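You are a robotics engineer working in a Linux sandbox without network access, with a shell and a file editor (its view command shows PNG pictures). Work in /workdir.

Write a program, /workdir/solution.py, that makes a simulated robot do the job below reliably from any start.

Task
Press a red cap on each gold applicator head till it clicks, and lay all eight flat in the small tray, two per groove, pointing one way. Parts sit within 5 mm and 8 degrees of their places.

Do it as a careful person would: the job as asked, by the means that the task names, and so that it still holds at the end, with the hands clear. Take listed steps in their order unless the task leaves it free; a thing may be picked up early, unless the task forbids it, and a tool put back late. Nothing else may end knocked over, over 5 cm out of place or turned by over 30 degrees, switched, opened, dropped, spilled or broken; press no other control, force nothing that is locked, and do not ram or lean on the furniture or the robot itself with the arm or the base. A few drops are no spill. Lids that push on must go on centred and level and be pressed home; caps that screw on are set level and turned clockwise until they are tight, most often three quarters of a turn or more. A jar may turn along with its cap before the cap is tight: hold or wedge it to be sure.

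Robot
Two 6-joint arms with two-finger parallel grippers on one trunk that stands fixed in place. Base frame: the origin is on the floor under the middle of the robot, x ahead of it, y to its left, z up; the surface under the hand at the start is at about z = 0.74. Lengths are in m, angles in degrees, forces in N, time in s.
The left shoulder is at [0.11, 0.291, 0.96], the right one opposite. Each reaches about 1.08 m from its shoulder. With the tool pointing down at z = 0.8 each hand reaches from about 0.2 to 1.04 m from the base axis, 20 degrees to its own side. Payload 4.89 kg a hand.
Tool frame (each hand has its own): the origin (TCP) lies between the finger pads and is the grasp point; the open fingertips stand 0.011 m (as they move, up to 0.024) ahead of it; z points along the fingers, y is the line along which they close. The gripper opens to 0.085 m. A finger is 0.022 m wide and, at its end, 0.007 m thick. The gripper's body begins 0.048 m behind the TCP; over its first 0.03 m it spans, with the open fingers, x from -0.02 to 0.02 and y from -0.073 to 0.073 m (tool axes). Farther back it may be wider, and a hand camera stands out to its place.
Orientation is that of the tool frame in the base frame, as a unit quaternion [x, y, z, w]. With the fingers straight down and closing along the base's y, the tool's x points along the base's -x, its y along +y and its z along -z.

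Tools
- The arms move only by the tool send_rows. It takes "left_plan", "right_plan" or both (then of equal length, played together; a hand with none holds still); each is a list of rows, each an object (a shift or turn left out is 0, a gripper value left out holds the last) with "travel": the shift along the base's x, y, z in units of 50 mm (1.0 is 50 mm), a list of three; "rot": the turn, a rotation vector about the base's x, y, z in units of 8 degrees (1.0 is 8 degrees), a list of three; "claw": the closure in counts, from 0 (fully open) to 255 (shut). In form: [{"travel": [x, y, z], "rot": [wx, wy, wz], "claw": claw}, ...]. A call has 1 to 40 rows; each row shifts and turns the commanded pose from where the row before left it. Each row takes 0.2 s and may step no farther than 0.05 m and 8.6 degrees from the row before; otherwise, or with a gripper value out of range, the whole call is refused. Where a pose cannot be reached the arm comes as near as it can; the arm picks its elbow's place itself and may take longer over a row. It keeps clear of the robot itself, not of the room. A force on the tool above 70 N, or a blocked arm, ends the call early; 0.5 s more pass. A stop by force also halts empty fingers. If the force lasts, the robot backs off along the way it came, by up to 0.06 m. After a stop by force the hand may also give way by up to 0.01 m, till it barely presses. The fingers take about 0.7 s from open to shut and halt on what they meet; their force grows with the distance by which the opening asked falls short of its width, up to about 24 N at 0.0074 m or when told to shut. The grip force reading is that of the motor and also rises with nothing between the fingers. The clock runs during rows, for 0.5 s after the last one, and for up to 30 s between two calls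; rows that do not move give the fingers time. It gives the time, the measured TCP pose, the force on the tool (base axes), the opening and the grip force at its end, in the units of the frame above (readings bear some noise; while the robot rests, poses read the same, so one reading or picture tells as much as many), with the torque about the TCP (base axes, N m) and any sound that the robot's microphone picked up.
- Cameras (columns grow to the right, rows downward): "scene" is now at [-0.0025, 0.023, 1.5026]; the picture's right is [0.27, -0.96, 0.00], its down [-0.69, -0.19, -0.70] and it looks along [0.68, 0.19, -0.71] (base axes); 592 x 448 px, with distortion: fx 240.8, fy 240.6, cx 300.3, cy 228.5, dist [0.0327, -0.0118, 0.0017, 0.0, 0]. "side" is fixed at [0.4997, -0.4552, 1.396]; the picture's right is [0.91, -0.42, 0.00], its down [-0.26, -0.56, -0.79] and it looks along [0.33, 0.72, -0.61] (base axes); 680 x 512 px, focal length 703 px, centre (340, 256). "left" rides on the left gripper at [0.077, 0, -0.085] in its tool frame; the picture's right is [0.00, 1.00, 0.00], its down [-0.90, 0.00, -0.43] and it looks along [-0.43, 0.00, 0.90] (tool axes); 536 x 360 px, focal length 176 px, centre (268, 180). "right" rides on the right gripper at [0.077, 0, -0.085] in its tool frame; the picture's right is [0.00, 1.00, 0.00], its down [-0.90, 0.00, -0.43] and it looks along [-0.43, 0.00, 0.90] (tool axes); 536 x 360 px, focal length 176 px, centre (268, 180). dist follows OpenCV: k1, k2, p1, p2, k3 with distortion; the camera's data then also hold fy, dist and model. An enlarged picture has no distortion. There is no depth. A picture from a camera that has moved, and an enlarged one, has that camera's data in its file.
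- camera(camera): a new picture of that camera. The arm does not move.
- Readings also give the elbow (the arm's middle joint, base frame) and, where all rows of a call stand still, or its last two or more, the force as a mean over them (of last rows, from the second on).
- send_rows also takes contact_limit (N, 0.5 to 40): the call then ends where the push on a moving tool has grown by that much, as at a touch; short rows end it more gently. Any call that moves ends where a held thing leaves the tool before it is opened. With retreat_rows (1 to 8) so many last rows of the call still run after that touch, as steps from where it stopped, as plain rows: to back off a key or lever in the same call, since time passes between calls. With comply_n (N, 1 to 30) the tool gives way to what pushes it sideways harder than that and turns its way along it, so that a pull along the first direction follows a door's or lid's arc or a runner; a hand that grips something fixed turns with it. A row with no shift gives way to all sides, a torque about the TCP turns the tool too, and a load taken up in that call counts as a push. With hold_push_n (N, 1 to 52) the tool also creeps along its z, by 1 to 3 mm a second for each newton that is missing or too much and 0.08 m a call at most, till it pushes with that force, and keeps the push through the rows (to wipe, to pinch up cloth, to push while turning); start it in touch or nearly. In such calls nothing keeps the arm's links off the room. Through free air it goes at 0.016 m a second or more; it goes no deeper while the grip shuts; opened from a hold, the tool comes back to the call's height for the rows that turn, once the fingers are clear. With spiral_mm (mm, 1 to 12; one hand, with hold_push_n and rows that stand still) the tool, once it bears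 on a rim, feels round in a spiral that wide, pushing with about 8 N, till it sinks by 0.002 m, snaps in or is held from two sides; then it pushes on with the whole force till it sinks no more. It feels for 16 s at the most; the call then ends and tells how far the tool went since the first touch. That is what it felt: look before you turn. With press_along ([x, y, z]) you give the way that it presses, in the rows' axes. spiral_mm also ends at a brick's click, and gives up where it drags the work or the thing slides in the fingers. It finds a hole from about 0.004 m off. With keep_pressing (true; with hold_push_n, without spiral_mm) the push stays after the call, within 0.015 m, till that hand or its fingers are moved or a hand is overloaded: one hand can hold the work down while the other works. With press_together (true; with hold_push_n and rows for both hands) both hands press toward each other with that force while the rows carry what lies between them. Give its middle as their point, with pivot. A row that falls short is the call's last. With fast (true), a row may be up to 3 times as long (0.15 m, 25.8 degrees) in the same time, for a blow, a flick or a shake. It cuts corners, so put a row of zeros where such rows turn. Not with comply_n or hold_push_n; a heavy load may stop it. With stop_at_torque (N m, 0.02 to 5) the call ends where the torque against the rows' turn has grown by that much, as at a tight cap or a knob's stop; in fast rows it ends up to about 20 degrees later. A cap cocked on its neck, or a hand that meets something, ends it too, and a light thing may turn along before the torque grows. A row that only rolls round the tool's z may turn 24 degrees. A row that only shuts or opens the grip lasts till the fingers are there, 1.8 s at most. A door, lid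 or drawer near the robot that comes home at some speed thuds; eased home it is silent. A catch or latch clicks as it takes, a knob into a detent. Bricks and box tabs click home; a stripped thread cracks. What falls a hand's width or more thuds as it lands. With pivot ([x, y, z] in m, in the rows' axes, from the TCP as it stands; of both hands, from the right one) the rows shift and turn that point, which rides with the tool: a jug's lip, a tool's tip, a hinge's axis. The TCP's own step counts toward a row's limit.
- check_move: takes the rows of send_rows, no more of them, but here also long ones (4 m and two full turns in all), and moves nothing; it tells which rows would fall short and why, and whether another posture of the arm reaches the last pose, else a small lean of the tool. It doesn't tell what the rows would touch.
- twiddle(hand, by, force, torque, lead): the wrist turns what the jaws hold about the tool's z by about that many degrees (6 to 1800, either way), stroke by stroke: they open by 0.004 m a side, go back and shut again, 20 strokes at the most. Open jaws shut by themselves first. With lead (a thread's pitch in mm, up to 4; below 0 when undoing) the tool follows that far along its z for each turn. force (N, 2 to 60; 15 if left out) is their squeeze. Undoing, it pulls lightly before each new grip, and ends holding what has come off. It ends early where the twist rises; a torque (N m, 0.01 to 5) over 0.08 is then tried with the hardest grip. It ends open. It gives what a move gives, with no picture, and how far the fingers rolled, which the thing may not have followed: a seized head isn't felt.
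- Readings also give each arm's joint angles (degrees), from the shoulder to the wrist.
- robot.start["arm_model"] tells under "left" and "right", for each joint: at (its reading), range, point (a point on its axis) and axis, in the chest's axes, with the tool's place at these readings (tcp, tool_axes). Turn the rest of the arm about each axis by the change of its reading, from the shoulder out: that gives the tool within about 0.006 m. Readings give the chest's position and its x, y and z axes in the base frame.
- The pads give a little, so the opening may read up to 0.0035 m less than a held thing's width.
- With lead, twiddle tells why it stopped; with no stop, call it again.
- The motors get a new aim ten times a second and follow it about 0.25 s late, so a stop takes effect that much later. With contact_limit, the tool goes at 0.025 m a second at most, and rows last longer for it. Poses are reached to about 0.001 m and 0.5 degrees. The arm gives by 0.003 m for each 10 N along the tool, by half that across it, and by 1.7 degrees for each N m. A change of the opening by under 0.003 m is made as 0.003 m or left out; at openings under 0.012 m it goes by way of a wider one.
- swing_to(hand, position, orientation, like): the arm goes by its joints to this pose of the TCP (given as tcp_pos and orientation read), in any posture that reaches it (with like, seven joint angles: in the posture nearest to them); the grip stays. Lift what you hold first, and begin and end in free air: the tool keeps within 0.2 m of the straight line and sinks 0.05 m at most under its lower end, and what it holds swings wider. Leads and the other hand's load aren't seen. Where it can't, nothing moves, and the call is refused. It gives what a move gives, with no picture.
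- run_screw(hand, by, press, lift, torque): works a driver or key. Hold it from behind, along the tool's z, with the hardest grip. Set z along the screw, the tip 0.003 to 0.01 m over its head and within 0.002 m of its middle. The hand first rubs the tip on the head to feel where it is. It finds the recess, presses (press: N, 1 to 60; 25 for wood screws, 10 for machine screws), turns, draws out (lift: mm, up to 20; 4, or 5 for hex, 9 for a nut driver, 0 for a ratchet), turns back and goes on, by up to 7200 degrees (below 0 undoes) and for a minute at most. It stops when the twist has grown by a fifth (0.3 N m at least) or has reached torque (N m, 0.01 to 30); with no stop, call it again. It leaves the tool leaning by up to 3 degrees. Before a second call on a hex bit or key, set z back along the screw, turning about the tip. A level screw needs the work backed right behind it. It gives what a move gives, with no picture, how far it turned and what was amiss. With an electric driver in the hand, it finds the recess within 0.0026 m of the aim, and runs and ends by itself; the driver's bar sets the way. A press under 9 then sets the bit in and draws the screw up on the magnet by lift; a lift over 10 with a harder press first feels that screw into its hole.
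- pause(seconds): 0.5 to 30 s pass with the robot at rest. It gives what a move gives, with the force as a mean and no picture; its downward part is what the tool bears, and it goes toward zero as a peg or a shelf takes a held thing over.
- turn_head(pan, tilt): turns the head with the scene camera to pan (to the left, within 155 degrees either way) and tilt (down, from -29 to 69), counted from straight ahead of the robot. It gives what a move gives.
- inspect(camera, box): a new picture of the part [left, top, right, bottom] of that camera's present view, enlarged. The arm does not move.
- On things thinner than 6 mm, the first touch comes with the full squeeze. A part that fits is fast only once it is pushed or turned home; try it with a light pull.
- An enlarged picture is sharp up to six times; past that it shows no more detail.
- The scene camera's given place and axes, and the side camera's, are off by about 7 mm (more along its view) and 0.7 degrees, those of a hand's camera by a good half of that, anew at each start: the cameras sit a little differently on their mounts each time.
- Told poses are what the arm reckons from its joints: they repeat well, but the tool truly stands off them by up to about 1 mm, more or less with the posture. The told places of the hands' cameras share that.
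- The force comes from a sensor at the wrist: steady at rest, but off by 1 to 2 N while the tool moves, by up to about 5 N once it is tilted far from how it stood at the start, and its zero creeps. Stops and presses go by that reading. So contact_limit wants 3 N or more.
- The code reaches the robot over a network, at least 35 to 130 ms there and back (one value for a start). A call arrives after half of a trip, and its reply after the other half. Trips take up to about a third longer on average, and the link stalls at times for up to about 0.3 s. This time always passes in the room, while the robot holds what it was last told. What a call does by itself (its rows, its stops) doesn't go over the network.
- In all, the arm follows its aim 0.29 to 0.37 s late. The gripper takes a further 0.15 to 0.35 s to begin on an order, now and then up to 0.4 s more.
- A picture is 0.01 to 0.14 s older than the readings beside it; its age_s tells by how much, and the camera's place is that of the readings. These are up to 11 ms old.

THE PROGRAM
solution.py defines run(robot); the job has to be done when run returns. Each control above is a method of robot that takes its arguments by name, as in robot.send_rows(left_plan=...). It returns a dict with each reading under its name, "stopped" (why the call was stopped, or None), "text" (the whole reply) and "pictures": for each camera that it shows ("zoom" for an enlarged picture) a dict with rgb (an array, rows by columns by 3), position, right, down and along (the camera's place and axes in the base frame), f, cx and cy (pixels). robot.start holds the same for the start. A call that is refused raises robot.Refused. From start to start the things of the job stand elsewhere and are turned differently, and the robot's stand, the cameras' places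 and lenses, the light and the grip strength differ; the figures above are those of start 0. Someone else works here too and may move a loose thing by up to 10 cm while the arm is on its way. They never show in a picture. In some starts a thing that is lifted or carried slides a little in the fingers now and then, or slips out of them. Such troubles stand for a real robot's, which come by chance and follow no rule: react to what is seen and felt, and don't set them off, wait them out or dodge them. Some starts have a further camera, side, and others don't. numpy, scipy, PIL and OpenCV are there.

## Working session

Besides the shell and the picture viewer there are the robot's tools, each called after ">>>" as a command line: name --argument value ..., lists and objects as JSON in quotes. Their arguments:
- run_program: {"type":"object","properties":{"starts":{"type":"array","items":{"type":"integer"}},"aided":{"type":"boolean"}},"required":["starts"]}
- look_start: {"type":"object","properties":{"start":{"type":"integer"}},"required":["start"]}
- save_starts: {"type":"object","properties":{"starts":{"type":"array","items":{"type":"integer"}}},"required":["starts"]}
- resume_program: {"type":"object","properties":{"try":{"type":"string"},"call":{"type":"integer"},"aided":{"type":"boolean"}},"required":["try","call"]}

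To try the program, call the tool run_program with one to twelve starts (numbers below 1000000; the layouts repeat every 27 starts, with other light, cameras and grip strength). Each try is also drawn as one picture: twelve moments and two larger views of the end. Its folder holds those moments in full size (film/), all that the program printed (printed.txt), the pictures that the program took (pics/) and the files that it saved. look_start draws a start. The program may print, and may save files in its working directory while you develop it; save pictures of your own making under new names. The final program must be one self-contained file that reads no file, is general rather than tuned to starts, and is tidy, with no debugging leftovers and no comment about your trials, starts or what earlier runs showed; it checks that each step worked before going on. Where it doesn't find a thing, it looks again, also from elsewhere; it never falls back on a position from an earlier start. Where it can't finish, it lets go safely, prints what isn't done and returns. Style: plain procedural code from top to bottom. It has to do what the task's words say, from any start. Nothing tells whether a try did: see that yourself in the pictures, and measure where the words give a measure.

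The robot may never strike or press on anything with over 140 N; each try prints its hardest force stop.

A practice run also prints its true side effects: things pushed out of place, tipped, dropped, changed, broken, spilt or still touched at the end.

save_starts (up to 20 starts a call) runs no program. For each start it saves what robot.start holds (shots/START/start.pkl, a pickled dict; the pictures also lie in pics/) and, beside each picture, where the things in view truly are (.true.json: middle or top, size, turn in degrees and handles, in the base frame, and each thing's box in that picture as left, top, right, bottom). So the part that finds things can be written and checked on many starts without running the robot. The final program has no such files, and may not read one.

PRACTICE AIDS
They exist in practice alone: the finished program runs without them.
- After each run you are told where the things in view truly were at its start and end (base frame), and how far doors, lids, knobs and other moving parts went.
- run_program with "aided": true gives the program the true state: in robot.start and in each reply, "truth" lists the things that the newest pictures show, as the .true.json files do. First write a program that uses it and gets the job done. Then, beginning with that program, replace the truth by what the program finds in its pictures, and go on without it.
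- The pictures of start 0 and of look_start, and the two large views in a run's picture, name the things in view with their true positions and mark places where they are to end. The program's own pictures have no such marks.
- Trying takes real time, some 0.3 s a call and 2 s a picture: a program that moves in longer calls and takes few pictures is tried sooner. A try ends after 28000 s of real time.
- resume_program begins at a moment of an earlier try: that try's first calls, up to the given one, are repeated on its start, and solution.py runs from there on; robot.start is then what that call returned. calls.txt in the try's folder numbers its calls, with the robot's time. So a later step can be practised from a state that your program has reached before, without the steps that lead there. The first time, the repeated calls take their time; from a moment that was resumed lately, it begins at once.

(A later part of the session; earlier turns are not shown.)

View /workdir/a.png

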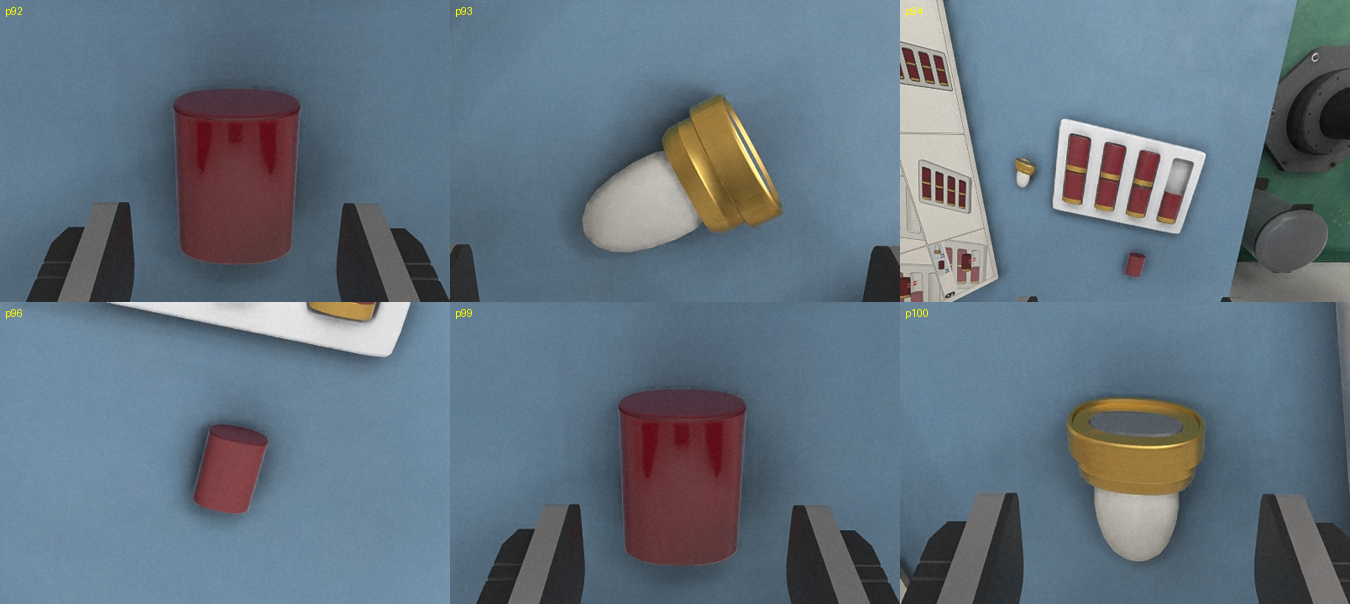

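```bash
cd /workdir; cmp solution.py runs/052_start1122/solution.py && echo "identical to the tested file"; grep -n -E "open\(|pickle|truth|imwrite|\.save\(|_log|import os|time\.sleep" solution.py; grep -n "print(" solution.py; python3 -c "import solution; print('imports')"
```

```text
identical to the tested file
1146:            print('Hitch:', hitch)
1370:            print('Hitch:', hitch)
1381:        print('All eight heads are capped and lie in the tray.')
1383:        print('Not done: %d of the %d capped heads are not in their places in the tray.' % (COUNT - done, COUNT))
imports
```

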